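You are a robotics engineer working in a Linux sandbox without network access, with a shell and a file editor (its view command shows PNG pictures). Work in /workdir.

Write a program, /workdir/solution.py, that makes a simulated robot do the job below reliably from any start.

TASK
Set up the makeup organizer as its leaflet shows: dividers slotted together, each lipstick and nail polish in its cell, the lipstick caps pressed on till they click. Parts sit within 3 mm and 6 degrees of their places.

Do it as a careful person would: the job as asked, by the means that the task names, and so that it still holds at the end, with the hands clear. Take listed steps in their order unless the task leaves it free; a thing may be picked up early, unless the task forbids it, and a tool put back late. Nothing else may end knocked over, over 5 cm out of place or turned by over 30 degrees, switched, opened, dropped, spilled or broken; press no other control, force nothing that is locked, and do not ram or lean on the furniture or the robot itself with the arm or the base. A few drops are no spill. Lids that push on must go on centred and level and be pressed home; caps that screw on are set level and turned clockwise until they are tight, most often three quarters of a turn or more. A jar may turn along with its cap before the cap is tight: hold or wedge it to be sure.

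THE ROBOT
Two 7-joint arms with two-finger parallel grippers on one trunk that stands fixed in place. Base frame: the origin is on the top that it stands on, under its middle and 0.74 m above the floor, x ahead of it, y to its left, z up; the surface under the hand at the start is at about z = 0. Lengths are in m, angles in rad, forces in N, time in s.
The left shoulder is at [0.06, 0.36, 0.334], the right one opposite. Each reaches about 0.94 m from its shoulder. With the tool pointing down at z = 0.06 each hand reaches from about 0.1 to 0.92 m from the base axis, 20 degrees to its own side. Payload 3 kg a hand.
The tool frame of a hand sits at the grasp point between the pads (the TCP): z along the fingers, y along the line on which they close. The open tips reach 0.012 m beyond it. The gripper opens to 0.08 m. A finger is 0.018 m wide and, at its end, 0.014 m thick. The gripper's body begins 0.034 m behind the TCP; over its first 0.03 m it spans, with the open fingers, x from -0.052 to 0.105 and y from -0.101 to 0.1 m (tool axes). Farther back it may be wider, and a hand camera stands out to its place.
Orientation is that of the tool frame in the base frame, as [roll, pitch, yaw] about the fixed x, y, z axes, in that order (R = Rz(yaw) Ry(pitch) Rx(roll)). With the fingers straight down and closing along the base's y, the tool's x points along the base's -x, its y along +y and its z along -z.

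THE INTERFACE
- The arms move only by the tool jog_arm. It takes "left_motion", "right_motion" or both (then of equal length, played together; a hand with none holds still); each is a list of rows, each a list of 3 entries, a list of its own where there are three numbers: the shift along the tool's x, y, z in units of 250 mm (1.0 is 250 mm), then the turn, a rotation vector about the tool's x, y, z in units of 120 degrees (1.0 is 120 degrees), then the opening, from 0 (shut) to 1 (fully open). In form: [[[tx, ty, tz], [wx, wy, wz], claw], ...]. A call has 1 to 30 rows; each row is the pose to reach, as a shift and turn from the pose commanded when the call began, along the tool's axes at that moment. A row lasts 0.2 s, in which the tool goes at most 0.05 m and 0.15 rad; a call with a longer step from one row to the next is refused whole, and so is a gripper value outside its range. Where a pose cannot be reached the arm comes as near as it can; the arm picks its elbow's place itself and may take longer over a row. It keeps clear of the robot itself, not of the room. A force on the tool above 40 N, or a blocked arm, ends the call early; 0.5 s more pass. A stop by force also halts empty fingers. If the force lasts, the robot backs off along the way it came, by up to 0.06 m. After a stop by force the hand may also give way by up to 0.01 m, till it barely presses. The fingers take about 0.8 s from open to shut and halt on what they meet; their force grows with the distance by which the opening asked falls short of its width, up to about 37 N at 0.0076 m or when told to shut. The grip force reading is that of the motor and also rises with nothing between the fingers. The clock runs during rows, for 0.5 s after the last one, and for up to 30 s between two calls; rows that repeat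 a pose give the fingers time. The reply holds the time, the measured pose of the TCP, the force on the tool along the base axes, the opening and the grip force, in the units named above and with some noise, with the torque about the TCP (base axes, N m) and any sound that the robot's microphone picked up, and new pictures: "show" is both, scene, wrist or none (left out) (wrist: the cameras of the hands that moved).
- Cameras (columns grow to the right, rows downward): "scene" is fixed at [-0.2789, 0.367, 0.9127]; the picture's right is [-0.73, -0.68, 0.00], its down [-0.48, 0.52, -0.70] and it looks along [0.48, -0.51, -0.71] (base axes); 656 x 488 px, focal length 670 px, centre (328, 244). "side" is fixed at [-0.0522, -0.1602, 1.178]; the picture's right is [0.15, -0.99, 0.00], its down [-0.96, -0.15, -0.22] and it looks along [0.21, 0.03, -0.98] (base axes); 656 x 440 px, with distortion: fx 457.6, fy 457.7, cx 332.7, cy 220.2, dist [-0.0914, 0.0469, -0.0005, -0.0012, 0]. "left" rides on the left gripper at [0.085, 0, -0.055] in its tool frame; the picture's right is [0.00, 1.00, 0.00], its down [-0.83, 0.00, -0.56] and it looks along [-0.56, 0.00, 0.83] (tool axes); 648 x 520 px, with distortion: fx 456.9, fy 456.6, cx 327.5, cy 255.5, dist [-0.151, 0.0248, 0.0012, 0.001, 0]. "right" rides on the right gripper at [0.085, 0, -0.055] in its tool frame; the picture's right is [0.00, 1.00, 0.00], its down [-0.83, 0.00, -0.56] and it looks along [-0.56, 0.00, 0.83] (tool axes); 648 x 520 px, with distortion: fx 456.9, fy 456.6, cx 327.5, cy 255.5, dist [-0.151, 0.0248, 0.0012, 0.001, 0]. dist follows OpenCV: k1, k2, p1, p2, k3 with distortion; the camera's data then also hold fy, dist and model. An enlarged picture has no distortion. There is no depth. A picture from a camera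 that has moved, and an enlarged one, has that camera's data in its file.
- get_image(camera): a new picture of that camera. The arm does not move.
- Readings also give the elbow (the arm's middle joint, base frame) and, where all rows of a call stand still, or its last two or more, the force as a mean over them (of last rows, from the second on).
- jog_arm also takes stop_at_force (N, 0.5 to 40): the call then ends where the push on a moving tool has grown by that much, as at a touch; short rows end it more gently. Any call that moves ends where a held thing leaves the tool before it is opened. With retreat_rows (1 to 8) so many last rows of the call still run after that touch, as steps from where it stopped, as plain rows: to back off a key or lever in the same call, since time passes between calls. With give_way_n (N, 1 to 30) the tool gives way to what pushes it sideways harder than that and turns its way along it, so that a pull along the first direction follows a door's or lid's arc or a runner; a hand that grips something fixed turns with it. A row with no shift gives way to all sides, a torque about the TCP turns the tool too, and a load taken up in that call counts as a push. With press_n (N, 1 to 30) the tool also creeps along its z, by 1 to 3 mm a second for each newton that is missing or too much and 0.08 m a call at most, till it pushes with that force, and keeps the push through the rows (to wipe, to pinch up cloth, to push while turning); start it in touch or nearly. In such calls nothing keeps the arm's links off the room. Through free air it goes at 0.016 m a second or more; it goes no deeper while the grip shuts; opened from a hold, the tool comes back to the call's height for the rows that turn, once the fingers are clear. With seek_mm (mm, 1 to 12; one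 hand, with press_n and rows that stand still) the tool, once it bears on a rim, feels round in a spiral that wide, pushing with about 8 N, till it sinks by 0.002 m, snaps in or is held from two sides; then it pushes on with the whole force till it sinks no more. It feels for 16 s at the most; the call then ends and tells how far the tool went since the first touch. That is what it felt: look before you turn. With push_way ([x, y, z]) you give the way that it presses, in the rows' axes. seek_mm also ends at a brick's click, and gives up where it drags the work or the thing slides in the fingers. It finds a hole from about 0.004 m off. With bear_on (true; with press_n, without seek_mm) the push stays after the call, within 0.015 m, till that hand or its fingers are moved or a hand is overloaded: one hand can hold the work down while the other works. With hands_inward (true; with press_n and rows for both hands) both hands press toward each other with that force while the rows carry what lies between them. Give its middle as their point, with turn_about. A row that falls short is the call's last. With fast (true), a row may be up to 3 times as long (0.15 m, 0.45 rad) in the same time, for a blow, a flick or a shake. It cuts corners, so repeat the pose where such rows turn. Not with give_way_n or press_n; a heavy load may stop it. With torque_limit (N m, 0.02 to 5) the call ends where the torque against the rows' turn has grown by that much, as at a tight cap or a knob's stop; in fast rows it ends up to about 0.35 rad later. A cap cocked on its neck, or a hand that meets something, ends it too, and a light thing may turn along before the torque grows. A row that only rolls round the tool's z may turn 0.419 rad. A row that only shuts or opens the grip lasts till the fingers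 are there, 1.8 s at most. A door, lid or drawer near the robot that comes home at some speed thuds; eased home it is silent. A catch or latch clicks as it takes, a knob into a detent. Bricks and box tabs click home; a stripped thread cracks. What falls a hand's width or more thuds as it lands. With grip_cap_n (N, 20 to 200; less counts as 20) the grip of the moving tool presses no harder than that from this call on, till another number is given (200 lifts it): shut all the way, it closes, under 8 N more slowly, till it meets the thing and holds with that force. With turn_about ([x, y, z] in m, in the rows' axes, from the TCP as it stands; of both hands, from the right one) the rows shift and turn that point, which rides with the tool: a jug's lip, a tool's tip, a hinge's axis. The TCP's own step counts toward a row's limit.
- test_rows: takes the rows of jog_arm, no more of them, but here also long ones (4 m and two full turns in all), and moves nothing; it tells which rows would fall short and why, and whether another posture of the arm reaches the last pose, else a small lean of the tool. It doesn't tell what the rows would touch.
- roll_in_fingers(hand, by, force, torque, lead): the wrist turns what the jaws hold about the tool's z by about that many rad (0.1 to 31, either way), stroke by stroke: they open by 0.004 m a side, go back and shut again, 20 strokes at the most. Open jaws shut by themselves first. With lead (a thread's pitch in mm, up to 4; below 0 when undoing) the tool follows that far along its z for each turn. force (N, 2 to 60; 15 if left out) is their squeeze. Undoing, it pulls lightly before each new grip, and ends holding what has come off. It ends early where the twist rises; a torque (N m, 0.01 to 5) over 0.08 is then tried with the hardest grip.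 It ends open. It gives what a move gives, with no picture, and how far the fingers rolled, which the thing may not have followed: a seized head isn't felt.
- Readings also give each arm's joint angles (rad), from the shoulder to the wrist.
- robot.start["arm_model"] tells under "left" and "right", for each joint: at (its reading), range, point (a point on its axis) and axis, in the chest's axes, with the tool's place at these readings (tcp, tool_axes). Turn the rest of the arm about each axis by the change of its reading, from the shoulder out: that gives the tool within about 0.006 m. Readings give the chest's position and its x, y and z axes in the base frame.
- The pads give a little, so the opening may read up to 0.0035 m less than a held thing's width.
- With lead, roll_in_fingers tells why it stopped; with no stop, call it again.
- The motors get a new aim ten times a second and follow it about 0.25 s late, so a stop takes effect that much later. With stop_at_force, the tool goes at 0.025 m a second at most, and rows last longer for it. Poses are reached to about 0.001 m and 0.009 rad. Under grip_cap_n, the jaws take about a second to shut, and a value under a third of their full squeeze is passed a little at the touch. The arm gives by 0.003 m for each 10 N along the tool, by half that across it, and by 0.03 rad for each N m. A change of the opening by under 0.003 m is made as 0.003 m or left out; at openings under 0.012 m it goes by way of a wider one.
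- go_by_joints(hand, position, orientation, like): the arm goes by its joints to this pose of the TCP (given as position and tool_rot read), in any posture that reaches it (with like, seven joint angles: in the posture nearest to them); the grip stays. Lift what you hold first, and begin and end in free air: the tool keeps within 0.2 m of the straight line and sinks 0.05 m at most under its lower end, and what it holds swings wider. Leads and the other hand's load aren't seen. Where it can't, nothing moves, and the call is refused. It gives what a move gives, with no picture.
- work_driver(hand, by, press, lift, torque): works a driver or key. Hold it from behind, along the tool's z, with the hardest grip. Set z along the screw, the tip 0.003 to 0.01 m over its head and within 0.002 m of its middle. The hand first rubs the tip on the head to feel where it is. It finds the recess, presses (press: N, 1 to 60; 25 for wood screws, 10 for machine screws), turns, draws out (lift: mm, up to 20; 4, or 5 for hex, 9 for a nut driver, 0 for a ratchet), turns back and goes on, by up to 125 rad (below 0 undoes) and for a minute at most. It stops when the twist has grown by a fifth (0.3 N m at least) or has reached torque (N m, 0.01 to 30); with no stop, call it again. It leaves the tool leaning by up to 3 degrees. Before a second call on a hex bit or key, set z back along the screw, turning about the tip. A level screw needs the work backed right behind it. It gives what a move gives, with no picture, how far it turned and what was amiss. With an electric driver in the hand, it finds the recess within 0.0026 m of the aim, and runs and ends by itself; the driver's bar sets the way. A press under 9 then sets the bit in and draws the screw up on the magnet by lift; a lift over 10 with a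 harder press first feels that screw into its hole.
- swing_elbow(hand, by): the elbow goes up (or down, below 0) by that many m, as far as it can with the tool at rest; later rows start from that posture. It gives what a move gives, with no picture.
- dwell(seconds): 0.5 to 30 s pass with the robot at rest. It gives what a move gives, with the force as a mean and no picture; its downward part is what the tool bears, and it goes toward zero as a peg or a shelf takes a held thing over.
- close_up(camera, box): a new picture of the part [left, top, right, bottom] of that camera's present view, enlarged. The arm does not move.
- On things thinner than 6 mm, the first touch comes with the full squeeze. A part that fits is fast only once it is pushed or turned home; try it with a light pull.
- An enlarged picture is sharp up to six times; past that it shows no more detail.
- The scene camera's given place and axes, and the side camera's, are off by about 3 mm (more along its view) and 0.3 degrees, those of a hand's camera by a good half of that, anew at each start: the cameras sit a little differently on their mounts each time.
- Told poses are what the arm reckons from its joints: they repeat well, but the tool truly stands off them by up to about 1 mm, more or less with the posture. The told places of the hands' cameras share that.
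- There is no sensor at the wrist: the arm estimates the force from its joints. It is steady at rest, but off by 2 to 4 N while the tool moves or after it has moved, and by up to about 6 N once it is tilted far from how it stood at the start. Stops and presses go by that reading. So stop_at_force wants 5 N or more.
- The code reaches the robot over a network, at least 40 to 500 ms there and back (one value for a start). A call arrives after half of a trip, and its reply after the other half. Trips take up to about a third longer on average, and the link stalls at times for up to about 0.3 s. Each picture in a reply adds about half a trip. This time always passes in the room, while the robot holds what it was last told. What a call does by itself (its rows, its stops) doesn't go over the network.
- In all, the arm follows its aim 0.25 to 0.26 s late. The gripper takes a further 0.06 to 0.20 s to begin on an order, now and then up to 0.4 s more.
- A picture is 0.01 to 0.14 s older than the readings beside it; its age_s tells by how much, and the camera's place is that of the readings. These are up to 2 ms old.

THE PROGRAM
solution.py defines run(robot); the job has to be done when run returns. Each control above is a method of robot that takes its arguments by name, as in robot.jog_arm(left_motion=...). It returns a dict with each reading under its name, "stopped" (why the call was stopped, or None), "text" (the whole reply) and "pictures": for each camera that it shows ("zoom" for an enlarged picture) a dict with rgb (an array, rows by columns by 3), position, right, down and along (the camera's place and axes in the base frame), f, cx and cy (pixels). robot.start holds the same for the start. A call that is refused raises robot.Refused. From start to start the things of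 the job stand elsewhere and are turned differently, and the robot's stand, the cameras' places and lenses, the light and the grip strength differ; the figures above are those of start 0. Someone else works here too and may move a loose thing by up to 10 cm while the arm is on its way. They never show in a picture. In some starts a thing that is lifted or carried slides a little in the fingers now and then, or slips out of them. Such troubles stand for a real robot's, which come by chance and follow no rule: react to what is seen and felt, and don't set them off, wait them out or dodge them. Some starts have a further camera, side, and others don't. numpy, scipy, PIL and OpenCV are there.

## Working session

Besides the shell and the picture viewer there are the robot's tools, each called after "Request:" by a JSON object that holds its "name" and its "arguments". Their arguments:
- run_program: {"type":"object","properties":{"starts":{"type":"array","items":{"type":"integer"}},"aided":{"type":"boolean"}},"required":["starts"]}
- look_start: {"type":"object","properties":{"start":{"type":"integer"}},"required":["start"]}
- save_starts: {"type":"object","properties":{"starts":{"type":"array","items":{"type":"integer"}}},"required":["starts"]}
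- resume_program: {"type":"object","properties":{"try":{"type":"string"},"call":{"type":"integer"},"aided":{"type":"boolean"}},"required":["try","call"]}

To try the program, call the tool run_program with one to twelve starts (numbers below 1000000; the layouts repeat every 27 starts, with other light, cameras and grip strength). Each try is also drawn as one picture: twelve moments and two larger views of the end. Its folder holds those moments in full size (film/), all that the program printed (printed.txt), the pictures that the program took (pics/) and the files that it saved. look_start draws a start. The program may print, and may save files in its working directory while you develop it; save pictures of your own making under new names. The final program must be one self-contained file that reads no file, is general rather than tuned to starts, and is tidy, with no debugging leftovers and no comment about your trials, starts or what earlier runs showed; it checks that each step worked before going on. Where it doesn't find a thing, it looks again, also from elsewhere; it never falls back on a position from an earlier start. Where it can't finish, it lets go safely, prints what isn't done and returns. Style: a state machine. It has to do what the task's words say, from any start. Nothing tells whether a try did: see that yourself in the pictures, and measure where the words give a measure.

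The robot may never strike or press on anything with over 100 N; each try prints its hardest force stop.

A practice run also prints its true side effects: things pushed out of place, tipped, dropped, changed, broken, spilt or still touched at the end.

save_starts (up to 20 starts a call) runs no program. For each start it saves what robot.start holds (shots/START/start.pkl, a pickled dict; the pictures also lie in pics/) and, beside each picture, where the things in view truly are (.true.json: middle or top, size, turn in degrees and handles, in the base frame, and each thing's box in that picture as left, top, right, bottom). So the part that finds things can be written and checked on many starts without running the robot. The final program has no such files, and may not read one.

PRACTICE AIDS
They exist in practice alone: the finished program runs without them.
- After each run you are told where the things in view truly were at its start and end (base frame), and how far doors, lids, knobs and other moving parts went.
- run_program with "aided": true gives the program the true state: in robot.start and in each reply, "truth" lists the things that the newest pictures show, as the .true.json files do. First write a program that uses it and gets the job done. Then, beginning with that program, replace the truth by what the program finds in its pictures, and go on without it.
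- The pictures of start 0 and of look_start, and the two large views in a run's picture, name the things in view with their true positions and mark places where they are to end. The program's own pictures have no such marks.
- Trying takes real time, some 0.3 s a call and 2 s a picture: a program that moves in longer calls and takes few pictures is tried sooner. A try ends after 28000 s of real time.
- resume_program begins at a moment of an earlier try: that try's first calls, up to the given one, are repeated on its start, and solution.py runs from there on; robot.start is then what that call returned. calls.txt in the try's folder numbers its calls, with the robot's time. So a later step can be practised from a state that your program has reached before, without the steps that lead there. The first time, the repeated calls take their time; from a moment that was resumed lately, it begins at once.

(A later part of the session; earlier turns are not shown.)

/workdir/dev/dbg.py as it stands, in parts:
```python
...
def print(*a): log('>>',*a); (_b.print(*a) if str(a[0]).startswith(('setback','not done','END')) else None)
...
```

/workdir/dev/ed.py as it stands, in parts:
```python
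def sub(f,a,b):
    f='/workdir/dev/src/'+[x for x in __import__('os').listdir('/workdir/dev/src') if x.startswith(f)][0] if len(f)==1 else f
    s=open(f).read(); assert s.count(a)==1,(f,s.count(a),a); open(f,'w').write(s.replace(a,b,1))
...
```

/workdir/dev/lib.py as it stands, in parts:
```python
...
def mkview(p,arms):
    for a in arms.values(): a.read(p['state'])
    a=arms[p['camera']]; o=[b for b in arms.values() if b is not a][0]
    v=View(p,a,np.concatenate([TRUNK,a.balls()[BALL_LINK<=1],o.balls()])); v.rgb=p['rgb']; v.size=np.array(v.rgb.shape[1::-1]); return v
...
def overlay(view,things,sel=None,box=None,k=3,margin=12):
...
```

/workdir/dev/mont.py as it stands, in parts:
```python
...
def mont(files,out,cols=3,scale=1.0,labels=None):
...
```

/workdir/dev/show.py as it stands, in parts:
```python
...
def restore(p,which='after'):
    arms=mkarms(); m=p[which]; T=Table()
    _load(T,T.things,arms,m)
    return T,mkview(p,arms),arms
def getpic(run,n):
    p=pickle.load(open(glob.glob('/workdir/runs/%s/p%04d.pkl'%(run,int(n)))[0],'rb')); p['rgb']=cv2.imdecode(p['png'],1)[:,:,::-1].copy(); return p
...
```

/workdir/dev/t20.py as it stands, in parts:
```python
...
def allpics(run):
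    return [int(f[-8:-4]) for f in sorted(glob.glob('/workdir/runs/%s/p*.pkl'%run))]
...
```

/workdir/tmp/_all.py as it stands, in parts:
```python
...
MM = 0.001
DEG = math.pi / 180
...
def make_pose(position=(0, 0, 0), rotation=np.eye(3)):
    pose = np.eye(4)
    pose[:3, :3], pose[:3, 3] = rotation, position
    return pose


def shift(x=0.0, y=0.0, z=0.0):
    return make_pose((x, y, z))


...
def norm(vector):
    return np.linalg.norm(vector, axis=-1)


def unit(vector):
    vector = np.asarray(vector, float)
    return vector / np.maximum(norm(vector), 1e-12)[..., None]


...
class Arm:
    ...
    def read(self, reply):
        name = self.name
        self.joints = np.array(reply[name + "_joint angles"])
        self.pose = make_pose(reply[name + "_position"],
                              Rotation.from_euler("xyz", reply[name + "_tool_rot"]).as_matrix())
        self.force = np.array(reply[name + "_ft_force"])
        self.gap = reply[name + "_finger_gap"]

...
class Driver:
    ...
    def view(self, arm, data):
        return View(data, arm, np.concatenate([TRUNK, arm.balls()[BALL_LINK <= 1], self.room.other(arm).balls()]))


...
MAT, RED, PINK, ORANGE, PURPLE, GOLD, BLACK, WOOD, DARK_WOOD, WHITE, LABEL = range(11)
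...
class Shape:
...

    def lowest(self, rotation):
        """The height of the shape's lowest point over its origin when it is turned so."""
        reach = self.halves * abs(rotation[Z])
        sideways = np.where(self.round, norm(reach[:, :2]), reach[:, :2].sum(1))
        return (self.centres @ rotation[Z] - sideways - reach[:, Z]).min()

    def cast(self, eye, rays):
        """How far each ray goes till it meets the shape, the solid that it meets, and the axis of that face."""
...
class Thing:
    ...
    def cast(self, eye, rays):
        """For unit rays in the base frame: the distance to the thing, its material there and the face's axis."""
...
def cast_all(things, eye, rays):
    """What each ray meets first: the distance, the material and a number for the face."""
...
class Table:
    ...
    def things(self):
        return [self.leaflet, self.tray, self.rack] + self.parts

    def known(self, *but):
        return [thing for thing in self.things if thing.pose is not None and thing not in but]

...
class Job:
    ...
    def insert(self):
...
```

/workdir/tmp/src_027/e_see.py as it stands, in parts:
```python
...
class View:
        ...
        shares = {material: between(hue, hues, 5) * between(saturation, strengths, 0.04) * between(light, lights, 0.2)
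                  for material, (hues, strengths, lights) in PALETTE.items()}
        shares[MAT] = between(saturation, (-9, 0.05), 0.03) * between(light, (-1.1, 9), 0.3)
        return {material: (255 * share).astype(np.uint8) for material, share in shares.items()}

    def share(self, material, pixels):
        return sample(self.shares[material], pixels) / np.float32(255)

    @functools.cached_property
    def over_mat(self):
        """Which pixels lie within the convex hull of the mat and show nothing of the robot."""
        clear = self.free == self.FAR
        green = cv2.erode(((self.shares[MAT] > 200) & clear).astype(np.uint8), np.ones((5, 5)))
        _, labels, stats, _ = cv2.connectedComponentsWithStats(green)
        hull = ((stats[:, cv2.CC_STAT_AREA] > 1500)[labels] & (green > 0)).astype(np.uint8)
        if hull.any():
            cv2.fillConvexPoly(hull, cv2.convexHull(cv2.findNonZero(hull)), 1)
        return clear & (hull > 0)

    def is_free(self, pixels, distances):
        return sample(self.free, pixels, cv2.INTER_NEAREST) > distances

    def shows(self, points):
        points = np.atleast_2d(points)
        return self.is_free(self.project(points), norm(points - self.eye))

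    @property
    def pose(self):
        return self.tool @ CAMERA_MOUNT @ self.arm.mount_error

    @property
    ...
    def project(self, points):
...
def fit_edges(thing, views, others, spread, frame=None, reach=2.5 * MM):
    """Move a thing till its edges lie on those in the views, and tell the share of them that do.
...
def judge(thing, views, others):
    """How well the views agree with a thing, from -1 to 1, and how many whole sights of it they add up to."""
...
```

View /workdir/tmp/m.png

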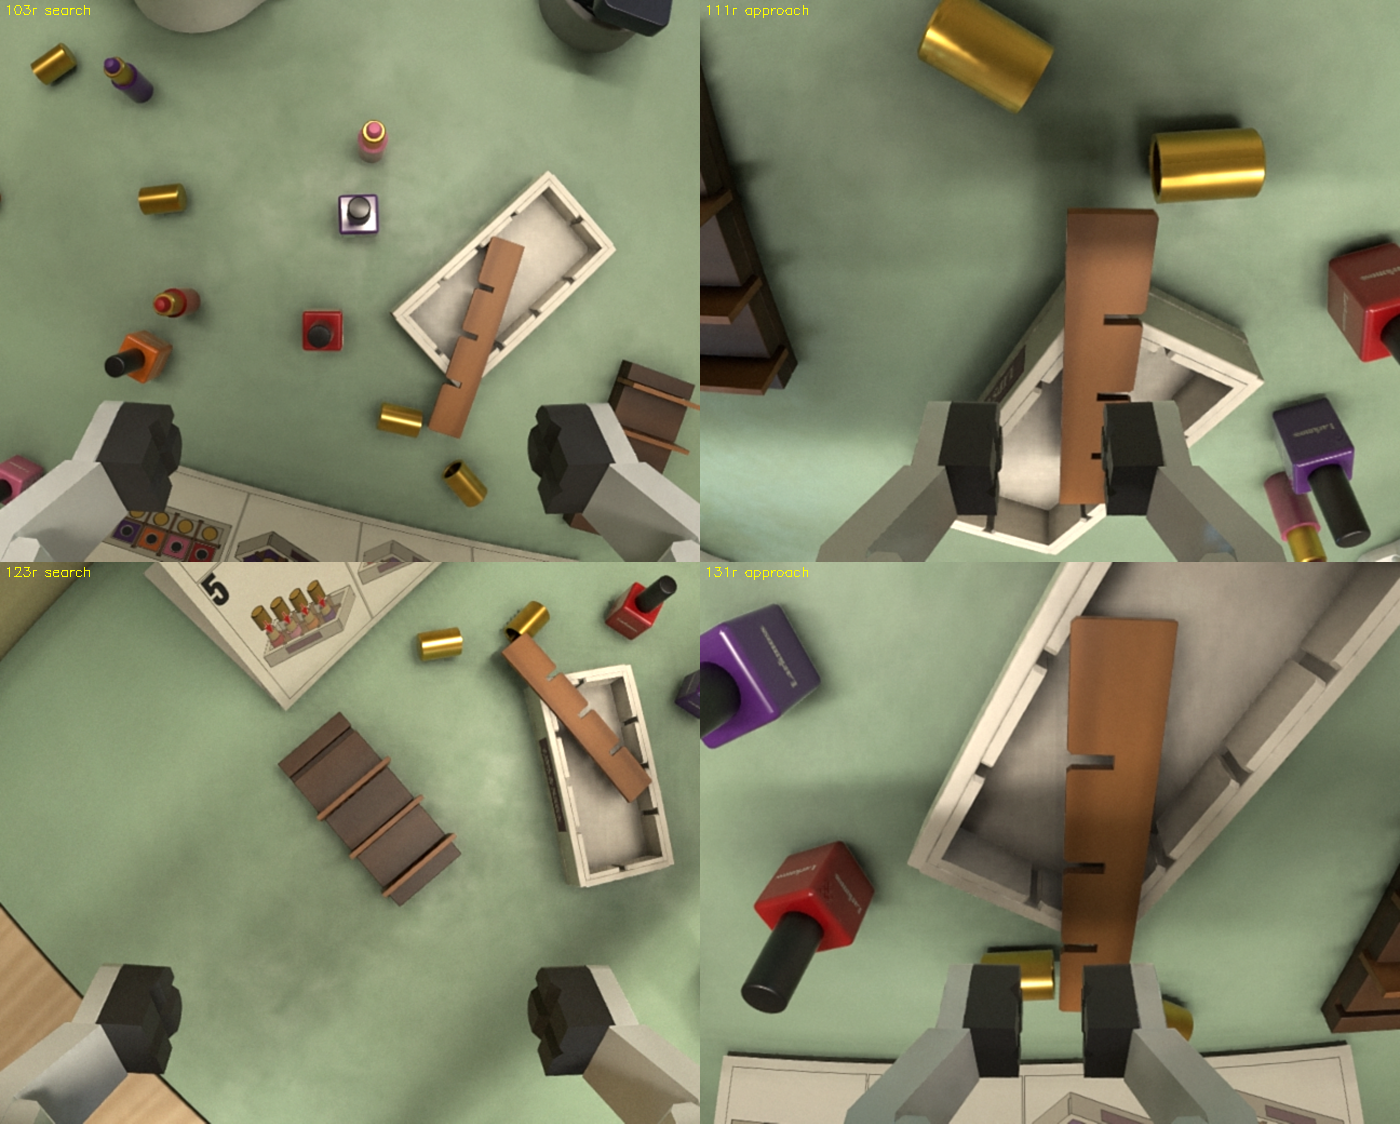

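```bash
cd /workdir/dev; sed -n '1,/^class Room/p' src/b_arm.py; cat src/a_geom.py | grep -A1 "^def "
```

```text
# ---------------------------------------------------------------- the arms and what they may hit

UPPER_ARM = np.array([0.0825, 0, 0.316])
FOREARM = np.array([-0.0825, 0, 0.384])
WRIST_TO_TOOL = np.array([-0.088, 0, 0.207])
PARKED = np.array([-0.8, -0.3, 0.0, 2.35, 0.0, 1.09, -0.3])
READY = np.array([0.2, -0.35, 0.0, 2.4, 0.0, 1.09, 0.0])

# Balls that cover the right arm: link, centre in that link's frame, radius. The left arm mirrors it.
BALLS = np.array([
    (0, 0, 0, -0.30, 0.075), (0, -0.07, 0, -0.29, 0.08), (0, 0, 0, -0.24, 0.068), (0, 0, 0, -0.18, 0.06),
    (0, 0, 0, -0.12, 0.06), (1, 0, -0.08, 0, 0.06), (1, 0, -0.03, 0, 0.062), (1, 0, -0.025, -0.07, 0.06),
    (2, 0, 0.03, 0, 0.062), (2, 0, 0.08, 0, 0.06), (2, 0, 0.025, 0.07, 0.06), (2, 0, 0, 0.12, 0.06),
    (2, 0, 0, 0.17, 0.06), (3, 0, 0, 0.216, 0.06), (3, 0.03, 0.015, 0.265, 0.055),
    (3, 0.0825, 0.06, 0.316, 0.055), (3, 0.0825, 0.02, 0.316, 0.055), (4, 0, -0.02, 0, 0.055),
    (4, 0, -0.06, 0, 0.055), (4, -0.06, -0.01, 0.05, 0.055), (4, -0.0825, 0, 0.1, 0.06),
    (5, 0, 0, -0.22, 0.06), (5, 0, 0.04, -0.175, 0.05), (5, 0, 0.078, -0.125, 0.036),
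    (5, 0, 0.088, -0.07, 0.036), (5, 0, 0.075, 0, 0.055), (6, 0, 0, 0, 0.052), (6, -0.085, 0, 0.01, 0.048),
    (6, -0.085, 0, -0.035, 0.05), (7, 0, 0, -0.135, 0.048), (7, 0, 0.075, -0.088, 0.03),
    (7, 0, -0.075, -0.088, 0.03), (7, 0, 0, -0.08, 0.035), (7, 0, 0.078, -0.058, 0.027),
    (7, 0, -0.078, -0.058, 0.027), (7, 0.087, 0, -0.058, 0.025), (7, -0.025, 0.025, -0.07, 0.035),
    (7, -0.025, -0.025, -0.07, 0.035)])
BALL_LINK, BALL_CENTRE, BALL_RADIUS = BALLS[:, 0].astype(int), BALLS[:, 1:4], BALLS[:, 4]
OWN_PAIRS = np.array([(i, j) for i, j in itertools.combinations(range(len(BALLS)), 2)
                      if (BALL_LINK[i] <= 2 and BALL_LINK[j] >= 5) or (BALL_LINK[i] <= 3 and BALL_LINK[j] >= 6)
                      or (BALL_LINK[i] == 5 and BALL_CENTRE[i, Z] < -0.1 and BALL_CENTRE[j, Z] > -0.1
                          and BALL_LINK[j] == 7)])
TRUNK = np.array([(0.015 - 0.225 * z, 0, z, 0.025) for z in np.arange(0.1, 0.76, 0.03)]
                 + [(x, 0, 0.08, 0.032) for x in (-0.09, -0.05, -0.01, 0.035)] + [(0, 0, 0.025, 0.05)]
                 + [(-0.14, y, 0.82, 0.07) for y in (-0.05, 0, 0.05)])
# The robot keeps an arm further from its own foot, and from all below the other shoulder, than from the other links.
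OWN_BERTH = BALL_RADIUS + 0.013 * ((BALL_LINK == 0) & (BALL_CENTRE[:, Z] < -0.2))
OTHER_BERTH = BALL_RADIUS + np.where(BALL_LINK == 0, 0.023, 0.008)
ABOVE_THINGS, ABOVE_LEAFLET = 0.07, 0.27
ARM_MARGIN = 0.012
HAND_MARGIN = 0.022
JOINT_WEIGHTS = np.array([1, 1, 1, 1, 0.6, 0.6, 0.3])
FULL_OPENING = 0.08


def hand_boxes(opening):
    """The lowest and highest corners of boxes that cover a hand, in its tool frame."""
    half = opening / 2
    return np.array([
        [(-0.032, -0.102, -0.125), (0.032, 0.102, -0.034)],
        [(-0.045, -0.045, -0.21), (0.045, 0.045, -0.1)],
        [(-0.052, -0.05, -0.1), (-0.03, 0.05, -0.043)],
        [(0.03, -0.018, -0.09), (0.09, 0.018, -0.046)],
        [(0.09, -0.018, -0.09), (0.104, 0.018, -0.055)],
        [(-0.009, half, -0.008), (0.009, half + 0.0145, 0.012)],
        [(-0.009, -half - 0.0145, -0.008), (0.009, -half, 0.012)],
        [(-0.0105, half, -0.034), (0.0105, half + 0.026, -0.008)],
        [(-0.0105, -half - 0.026, -0.034), (0.0105, -half, -0.008)]])


def box_corners(boxes):
    picks = np.array(list(itertools.product((0, 1), repeat=3)))
    return boxes[:, picks, np.arange(3)].reshape(-1, 3)


def box_gap(boxes, pose, balls):
    """The least distance between boxes that ride on a pose and balls (x, y, z, radius)."""
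    local = (balls[:, :3] - pose[:3, 3]) @ pose[:3, :3]
    near = ((local > boxes[:, 0].min(0) - 0.04 - balls[:, 3:]) & (local < boxes[:, 1].max(0) + 0.04 + balls[:, 3:])).all(1)
    if not near.any():
        return 0.04
    local = local[near, None]
    beyond = np.maximum(boxes[:, 0] - local, local - boxes[:, 1])
    distance = norm(np.maximum(beyond, 0)) + np.minimum(beyond.max(-1), 0)
    return min(0.04, (distance - balls[near, 3:]).min())


class Arm:
    """One arm's kinematics, and what it was last told."""

    def __init__(self, name, start):
        model = start["arm_model"][name]
        self.name = name
        self.shoulder = np.array(start["chest position"]) + model["point"][0]
        self.mirror = np.array([1.0, np.sign(model["axis"][0][Z]), 1.0])
        self.limits = np.array(model["range"])
        self.joints = self.pose = self.aim = self.force = self.gap = None
        self.opening = FULL_OPENING
        self.load = self.held_gap = None
        self.mount_error = np.eye(4)
        self.calibrated = False
        self.mat_tint = None

    def read(self, reply):
        name = self.name
        self.joints = np.array(reply[name + "_joint angles"])
        self.pose = make_pose(reply[name + "_position"],
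                              Rotation.from_euler("xyz", reply[name + "_tool_rot"]).as_matrix())
        self.force = np.array(reply[name + "_ft_force"])
        self.gap = reply[name + "_finger_gap"]

    @staticmethod
    def chain(joints):
        """Origins and axes of the links of a right arm, about its shoulder."""
        axes = [np.broadcast_to(np.eye(3), joints.shape[:-1] + (3, 3))]
        for k in range(7):
            axes.append(axes[-1] @ rot(Y if k % 2 else Z, joints[..., k]))
        elbow = axes[3] @ UPPER_ARM
        wrist = elbow + axes[4] @ FOREARM
        return [0 * elbow] * 4 + [elbow, wrist, wrist, wrist + axes[6] @ WRIST_TO_TOOL], axes

    def to_chain(self, pose):
        return (pose[:3, 3] - self.shoulder) * self.mirror, pose[:3, :3] * np.outer(self.mirror, self.mirror)

    def tool_at(self, joints):
        origins, axes = self.chain(joints)
        poses = np.tile(np.eye(4), joints.shape[:-1] + (1, 1))
        poses[..., :3, :3] = axes[7] * np.outer(self.mirror, self.mirror)
        poses[..., :3, 3] = origins[7] * self.mirror + self.shoulder
        return poses

    def ball_centres(self, joints):
        origins, axes = self.chain(joints)
        origins, axes = np.stack(origins, -2)[..., BALL_LINK, :], np.stack(axes, -3)[..., BALL_LINK, :, :]
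        return (origins + (axes @ BALL_CENTRE[:, :, None])[..., 0]) * self.mirror + self.shoulder

    def balls(self, joints=None):
        return np.column_stack([self.ball_centres(self.joints if joints is None else joints), BALL_RADIUS])

    def joint_room(self, joints):
        return np.minimum(joints - self.limits[:, 0], self.limits[:, 1] - joints).min(-1)

    def postures(self, pose):
        """The joint angles that reach a pose, for a sweep of the last joint."""
        position, rotation = self.to_chain(pose)
        q7 = np.arange(self.limits[6, 0], self.limits[6, 1], 0.04)
        hand = rotation @ rot(Z, -q7)
        wrist = position - hand @ WRIST_TO_TOOL
        upper, fore = norm(UPPER_ARM), norm(FOREARM)
        bend = (norm(wrist) ** 2 - upper ** 2 - fore ** 2) / (2 * upper * fore)
        q4 = (np.arccos(np.clip(bend, -1, 1)) + math.atan2(UPPER_ARM[X], UPPER_ARM[Z])
              - math.atan2(FOREARM[X], FOREARM[Z]))
        in_forearm = rot(Y, -q4) @ UPPER_ARM + FOREARM
        in_hand = np.einsum("nji,nj->ni", hand, wrist)
        sine = -in_hand[:, Y] / in_forearm[:, X]
        valid = (abs(bend) < 1) & (abs(sine) < 1)
        hand, q4, q7, in_forearm, in_hand, sine = (a[valid] for a in (hand, q4, q7, in_forearm, in_hand, sine))
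        found = []
        for q5 in (np.arcsin(sine), wrap(math.pi - np.arcsin(sine))):
            q6 = wrap(np.arctan2(in_forearm[:, X] * np.cos(q5), in_forearm[:, Z])
                      - np.arctan2(in_hand[:, X], in_hand[:, Z]))
            axes = hand @ rot(Y, -q6) @ rot(Z, -q5) @ rot(Y, -q4)
            q1 = np.arctan2(axes[:, Y, Z], axes[:, X, Z])
            q2 = np.arccos(np.clip(axes[:, Z, Z], -1, 1))
            q3 = np.arctan2(axes[:, Z, Y], -axes[:, Z, X])
            found.append(np.column_stack([q1, q2, q3, q4, q5, q6, q7]))
            found.append(np.column_stack([wrap(q1 + math.pi), -q2, wrap(q3 + math.pi), q4, q5, q6, q7]))
        found = np.concatenate(found)
        return found[self.joint_room(found) > 0]

    def follow(self, joints, pose):
        """The least change of these postures that brings the tool to a nearby pose, and which got there."""
        position, rotation = self.to_chain(pose)
        for _ in range(4):
            origins, axes = self.chain(joints)
            error = np.hstack([position - origins[7],
                               Rotation.from_matrix(rotation @ axes[7].transpose(0, 2, 1)).as_rotvec()])
            lines = np.stack([axes[k + 1][..., Y if k % 2 else Z] for k in range(7)], 1)
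            levers = origins[7][:, None] - np.stack(origins[1:], 1)
            jacobian = np.concatenate([np.cross(lines, levers), lines], 2)
            normal = jacobian.transpose(0, 2, 1) @ jacobian + 1e-5 * np.eye(6)
            joints = joints + (jacobian @ np.linalg.solve(normal, error[..., None]))[..., 0]
        return joints, norm(error) < 0.002

    def strain(self, joints):
        """How awkward postures are: twisted, stretched or near the end of a joint's range."""
        return (0.4 * abs(joints[..., 2]) + 0.4 * abs(joints[..., 4]) + 0.08 * abs(joints[..., 6] + 0.4)
                + 6 * np.maximum(0.25 - self.joint_room(joints), 0) + 1.5 * np.maximum(1.2 - joints[..., 3], 0)
                + 2 * np.maximum(0.35 - joints[..., 5], 0) + 1.5 * np.maximum(abs(joints[..., 0]) - 1.9, 0))

    def is_near(self, joints, distance):
        """Whether all links are within a distance of where they are in a posture."""
        return norm(self.ball_centres(joints) - self.ball_centres(self.joints)).max() < distance


class Room:
def rot(axis, angle):
    """Rotation matrices about a coordinate axis, for one angle or an array of them."""
--
def make_pose(position=(0, 0, 0), rotation=np.eye(3)):
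    pose = np.eye(4)
--
def shift(x=0.0, y=0.0, z=0.0):
    return make_pose((x, y, z))
--
def turn(axis, angle):
    return make_pose(rotation=rot(axis, angle))
--
def inverse(pose):
    return make_pose(-pose[:3, :3].T @ pose[:3, 3], pose[:3, :3].T)
--
def apply(pose, points):
    return np.asarray(points, float) @ pose[:3, :3].T + pose[:3, 3]
--
def twist_pose(twist):
    """The pose for a shift and a rotation vector, given as six numbers."""
--
def twist_between(start, end):
    """The shift and rotation vector from one pose to another, in the axes of the first."""
--
def adjoint(pose):
    """The matrix that takes a small twist from a pose's own axes to those in which the pose is given."""
--
def above(pose, height, way=UP):
    return shift(*way * height) @ pose
--
def line_between(start, end, step=0.02):
    """Poses along a straight move, without its start."""
--
def norm(vector):
    return np.linalg.norm(vector, axis=-1)
--
def unit(vector):
    vector = np.asarray(vector, float)
--
def wrap(angle, period=2 * math.pi):
    return (angle + period / 2) % period - period / 2
--
def heading(vector):
    return math.atan2(vector[Y], vector[X])
--
def flat_distance(pose, other):
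    return norm(pose[:2, 3] - other[:2, 3])
```

```bash
cd /workdir/dev; cat > /tmp/e.py <<'EOF'
from ed import *
sub('d','''    def lowest(self, rotation):
''','''    @functools.cached_property
    def facets(self):
        """Points scattered all over the surface, with their outward normals and their materials."""
        random, found = np.random.default_rng(0), []
        for eye in unit(random.normal(size=(150, 3))):
            rays = unit(random.uniform(*self.bounds, (3, 3)) - eye)
            depth, solid, face = self.cast(eye, rays)
            hit = np.isfinite(depth)
            points, solid, face = eye + rays[hit] * depth[hit, None], solid[hit], face[hit]
            axes = np.where((self.round[solid] & (face != Z))[:, None], (1, 1, 0), np.eye(3)[face])
            found.append((points, unit((points - self.centres[solid]) * axes), self.materials[solid]))
        return [np.concatenate(column) for column in zip(*found)]

    def lowest(self, rotation):
''')
s=open('/workdir/dev/src/e_see.py').read()
s+='''

class Traces:
    """Where a view shows colours that the known things do not account for, and where it shows just those things."""

    STRIDE = 2

    def __init__(self, view, others):
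        self.view, part = view, np.s_[::self.STRIDE, ::self.STRIDE]
        rows, columns = np.indices(view.free.shape)
        self.shape = rows[part].shape
        self.rays = view.rays(np.column_stack([columns[part].ravel(), rows[part].ravel()]))
        depth, behind, _ = cast_all(others, view.eye, self.rays)
        shares = np.array([view.shares[material][part].ravel() for material in range(len(view.shares))]) / 255
        self.evidence = shares - np.maximum(shares[MAT], shares[behind, np.arange(len(behind))])
        self.depth = np.minimum(depth, view.free[part].ravel())

    def spots(self, material, count, random):
        """Points in space at which something of this material might be."""
        mask = ((self.evidence[material] > 0.5) & (self.depth > 0.05)).reshape(self.shape)
        pixels = np.flatnonzero(cv2.erode(mask.astype(np.uint8), np.ones((2, 2))))
        pixels = random.choice(pixels, count) if len(pixels) else pixels
        distances = self.depth[pixels] - 0.08 * random.random(len(pixels)) ** 2
        return self.view.eye + self.rays[pixels] * distances[:, None]

    def scores(self, points, normals, materials):
        """For each set of surface points, how well it agrees with the view."""
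        pixels = np.clip(self.view.project(points), 0, self.view.size - 1).astype(int) // self.STRIDE
        index, ways = pixels[..., 1] * self.shape[1] + pixels[..., 0], self.view.eye - points
        facing = np.maximum((unit(ways) * normals).sum(-1), 0) * (norm(ways) < self.depth[index] + 2 * MM)
        return (self.evidence[materials, index] * facing).mean(-1)


def likely_poses(thing, views, others, near):
    """The poses near a point that best account for the colours in the views, however the thing is tilted."""
    random, traces = np.random.default_rng(0), [Traces(view, others) for view in views]
    points, normals, materials = thing.shape.facets
    points = points - thing.shape.middle

    def scores(places, turns, count):
        spread = points[:count] @ turns.transpose(0, 2, 1)
        places[:, Z] = np.maximum(places[:, Z], -spread[..., Z].min(1))
        facing = normals[:count] @ turns.transpose(0, 2, 1)
        return sum(trace.scores(places[:, None] + spread, facing, materials[:count]) for trace in traces)

    spots = np.concatenate([trace.spots(thing.shape.materials[0], 12000, random) for trace in traces])
    spots = spots[norm(spots - near) < thing.shape.radius + 0.1][:12000]
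    if not len(spots):
        return []
    turns = Rotation.from_quat(random.normal(size=(len(spots), 4))).as_matrix()
    places = spots - (turns @ random.choice(points[materials == thing.shape.materials[0]], len(spots))[..., None])[..., 0]
    best = scores(places, turns, 60)
    for step in np.linspace(0, 1, 40):
        keep = np.argsort(-best)[:round(800 * 0.03 ** step)]
        places, turns, size, count = places[keep], turns[keep], 0.1 ** step, round(80 * 5 ** step)
        moves = random.normal(size=(len(keep), 8, 6)) * random.random((len(keep), 8, 6)) * size
        moves[:, 0] = 0
        places = (places[:, None] + 20 * MM * moves[..., :3]).reshape(-1, 3)
        turns = np.repeat(turns, 8, 0) @ Rotation.from_rotvec(0.7 * moves[..., 3:].reshape(-1, 3)).as_matrix()
        best = scores(places, turns, count)
        keep = best.reshape(-1, 8).argmax(1) + np.arange(0, len(best), 8)
        places, turns, best = places[keep], turns[keep], best[keep]
    return [make_pose(places[k], turns[k]) @ shift(*-thing.shape.middle) for k in np.argsort(-best)]
'''
open('/workdir/dev/src/e_see.py','w').write(s)
EOF
python3 - <<'EOF'
import sys; sys.path.insert(0,'/workdir/dev'); exec(open('/tmp/e.py').read())
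EOF
sed -n 30,45p lib.py; grep -A2 "picture" /workdir/runs/022_start19/log.txt | grep -o "#8[0-9]* picture" | tr '\n' ' '
cat > /tmp/a.py <<'EOF'
from t20 import *
ims=[]
for run,ns,k in (('027_start73',(103,111,123),3),('022_start19',(803,807,817),8)):
    ns=[min(x for x in allpics(run) if x>=n) for n in ns]
    p=getpic(run,ns[0]); T,v,arms=restore(p,'before'); t=T.things[k]
    vs=[mkview(getpic(run,n),arms) for n in ns]
    t.base=t.local=None
    t0=time.time(); P=likely_poses(t,vs,T.known(),t.last_seen[:3,3]*(1,1,0)); print(t.name,ns,time.time()-t0,[(x['centre'],x['yaw'],x['tilt']) for x in p['truth'] if x['name']==t.name])
    for q in P[:6]:
        t.pose=q; a=t.middle,q[2,:3]
        s=fit_edges(t,vs,T.known(t),np.repeat([3*MM,5*DEG],3),reach=3*MM); print(*a,'->',t.middle,t.pose[2,:3],'%.2f'%s,np.round(judge(t,vs,T.known(t)),2))
    t.pose=P[0]; fit_edges(t,vs,T.known(t),np.repeat([3*MM,5*DEG],3),reach=3*MM)
    ims+=[cv2.resize(overlay(v,T.known(T.leaflet),[t],k=400,margin=25),(400,400)) for v in vs]
mont(ims,'/workdir/tmp/m.png',3,1,['']*len(ims))
EOF
export OMP_NUM_THREADS=1; ./py /tmp/a.py
```

```text
    if box is None:
        px=np.concatenate([o.pixels for o in os_]+[np.zeros((0,2))])
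        if not len(px): return im
        lo=np.maximum(px.min(0)-margin,0).astype(int);hi=np.minimum(px.max(0)+margin,view.size).astype(int)
    else: lo,hi=np.array(box[:2]),np.array(box[2:])
    if k>20: k=k/(hi-lo).max()
    im=im[lo[1]:hi[1],lo[0]:hi[0]]; im=np.clip(im*(200/max(np.percentile(im,98),60)),0,255).astype(np.uint8)
    im=cv2.resize(im,None,fx=k,fy=k,interpolation=cv2.INTER_CUBIC)
    for o in os_:
        s=o.support(np.zeros(len(o.points)))
        for p,v in zip(o.pixels,s):
            q=((p-lo+0.5)*k-0.5)*16
            cv2.circle(im,(int(q[0]),int(q[1])),16,(255,255,0) if v>0.5 else (0,0,255),-1,cv2.LINE_AA,4)
    return im
#80 picture #86 picture #87 picture #89 picture #803 picture #807 picture #808 picture #811 picture #812 picture #815 picture #816 picture #821 picture #822 picture #825 picture #826 picture #829 picture #830 picture #835 picture #836 picture #839 picture #840 picture #845 picture #846 picture #849 picture #850 picture #861 picture #862 picture long divider [103, 111, 123] 4.398914575576782 [([0.327, -0.039, 0.035], 177.0, 90)]
[ 0.327 -0.039  0.035] [ 0.043 -0.991  0.13 ] -> [ 0.327 -0.039  0.035] [-0.002 -1.     0.025] 0.77 [0.68 2.8 ]
[ 0.329 -0.038  0.034] [ 0.072 -0.995 -0.073] -> [ 0.327 -0.039  0.035] [ 0.009 -0.999  0.037] 0.76 [0.68 2.8 ]
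[ 0.329 -0.038  0.036] [ 0.012 -0.903  0.429] -> [ 0.327 -0.039  0.035] [ 0.009 -0.995  0.098] 0.75 [0.69 2.8 ]
[ 0.33  -0.038  0.037] [ 0.072 -0.997  0.003] -> [ 0.327 -0.039  0.035] [ 0.008 -0.999  0.042] 0.76 [0.69 2.8 ]
[ 0.327 -0.038  0.034] [ 0.027 -0.955  0.294] -> [ 0.327 -0.039  0.035] [ 0.004 -0.998  0.064] 0.76 [0.69 2.8 ]
[ 0.33  -0.038  0.037] [ 0.049 -0.951  0.305] -> [ 0.327 -0.039  0.035] [ 0.007 -0.997  0.074] 0.75 [0.69 2.8 ]
pink nail polish [803, 807, 821] 4.343281030654907 [([0.273, -0.044, 0.056], -33.0, 47)]
[ 0.271 -0.043  0.047] [-0.898  0.082  0.432] -> [ 0.271 -0.043  0.047] [-0.901  0.123  0.416] 0.44 [0.77 2.74]
[ 0.273 -0.045  0.052] [-0.783  0.127  0.609] -> [ 0.274 -0.044  0.056] [-0.734 -0.002  0.679] 0.80 [0.85 2.76]
[ 0.272 -0.043  0.05 ] [-0.913  0.146  0.38 ] -> [ 0.271 -0.042  0.051] [-0.89   0.096  0.446] 0.45 [0.77 2.77]
[ 0.272 -0.043  0.048] [-0.892 -0.129  0.432] -> [ 0.271 -0.042  0.05 ] [-0.894 -0.055  0.444] 0.47 [0.77 2.72]
[ 0.272 -0.042  0.05 ] [-0.867 -0.05   0.496] -> [ 0.271 -0.042  0.052] [-0.88   0.032  0.474] 0.45 [0.77 2.78]
[ 0.273 -0.045  0.054] [-0.747  0.089  0.659] -> [ 0.274 -0.044  0.056] [-0.733 -0.006  0.68 ] 0.80 [0.85 2.76]
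```

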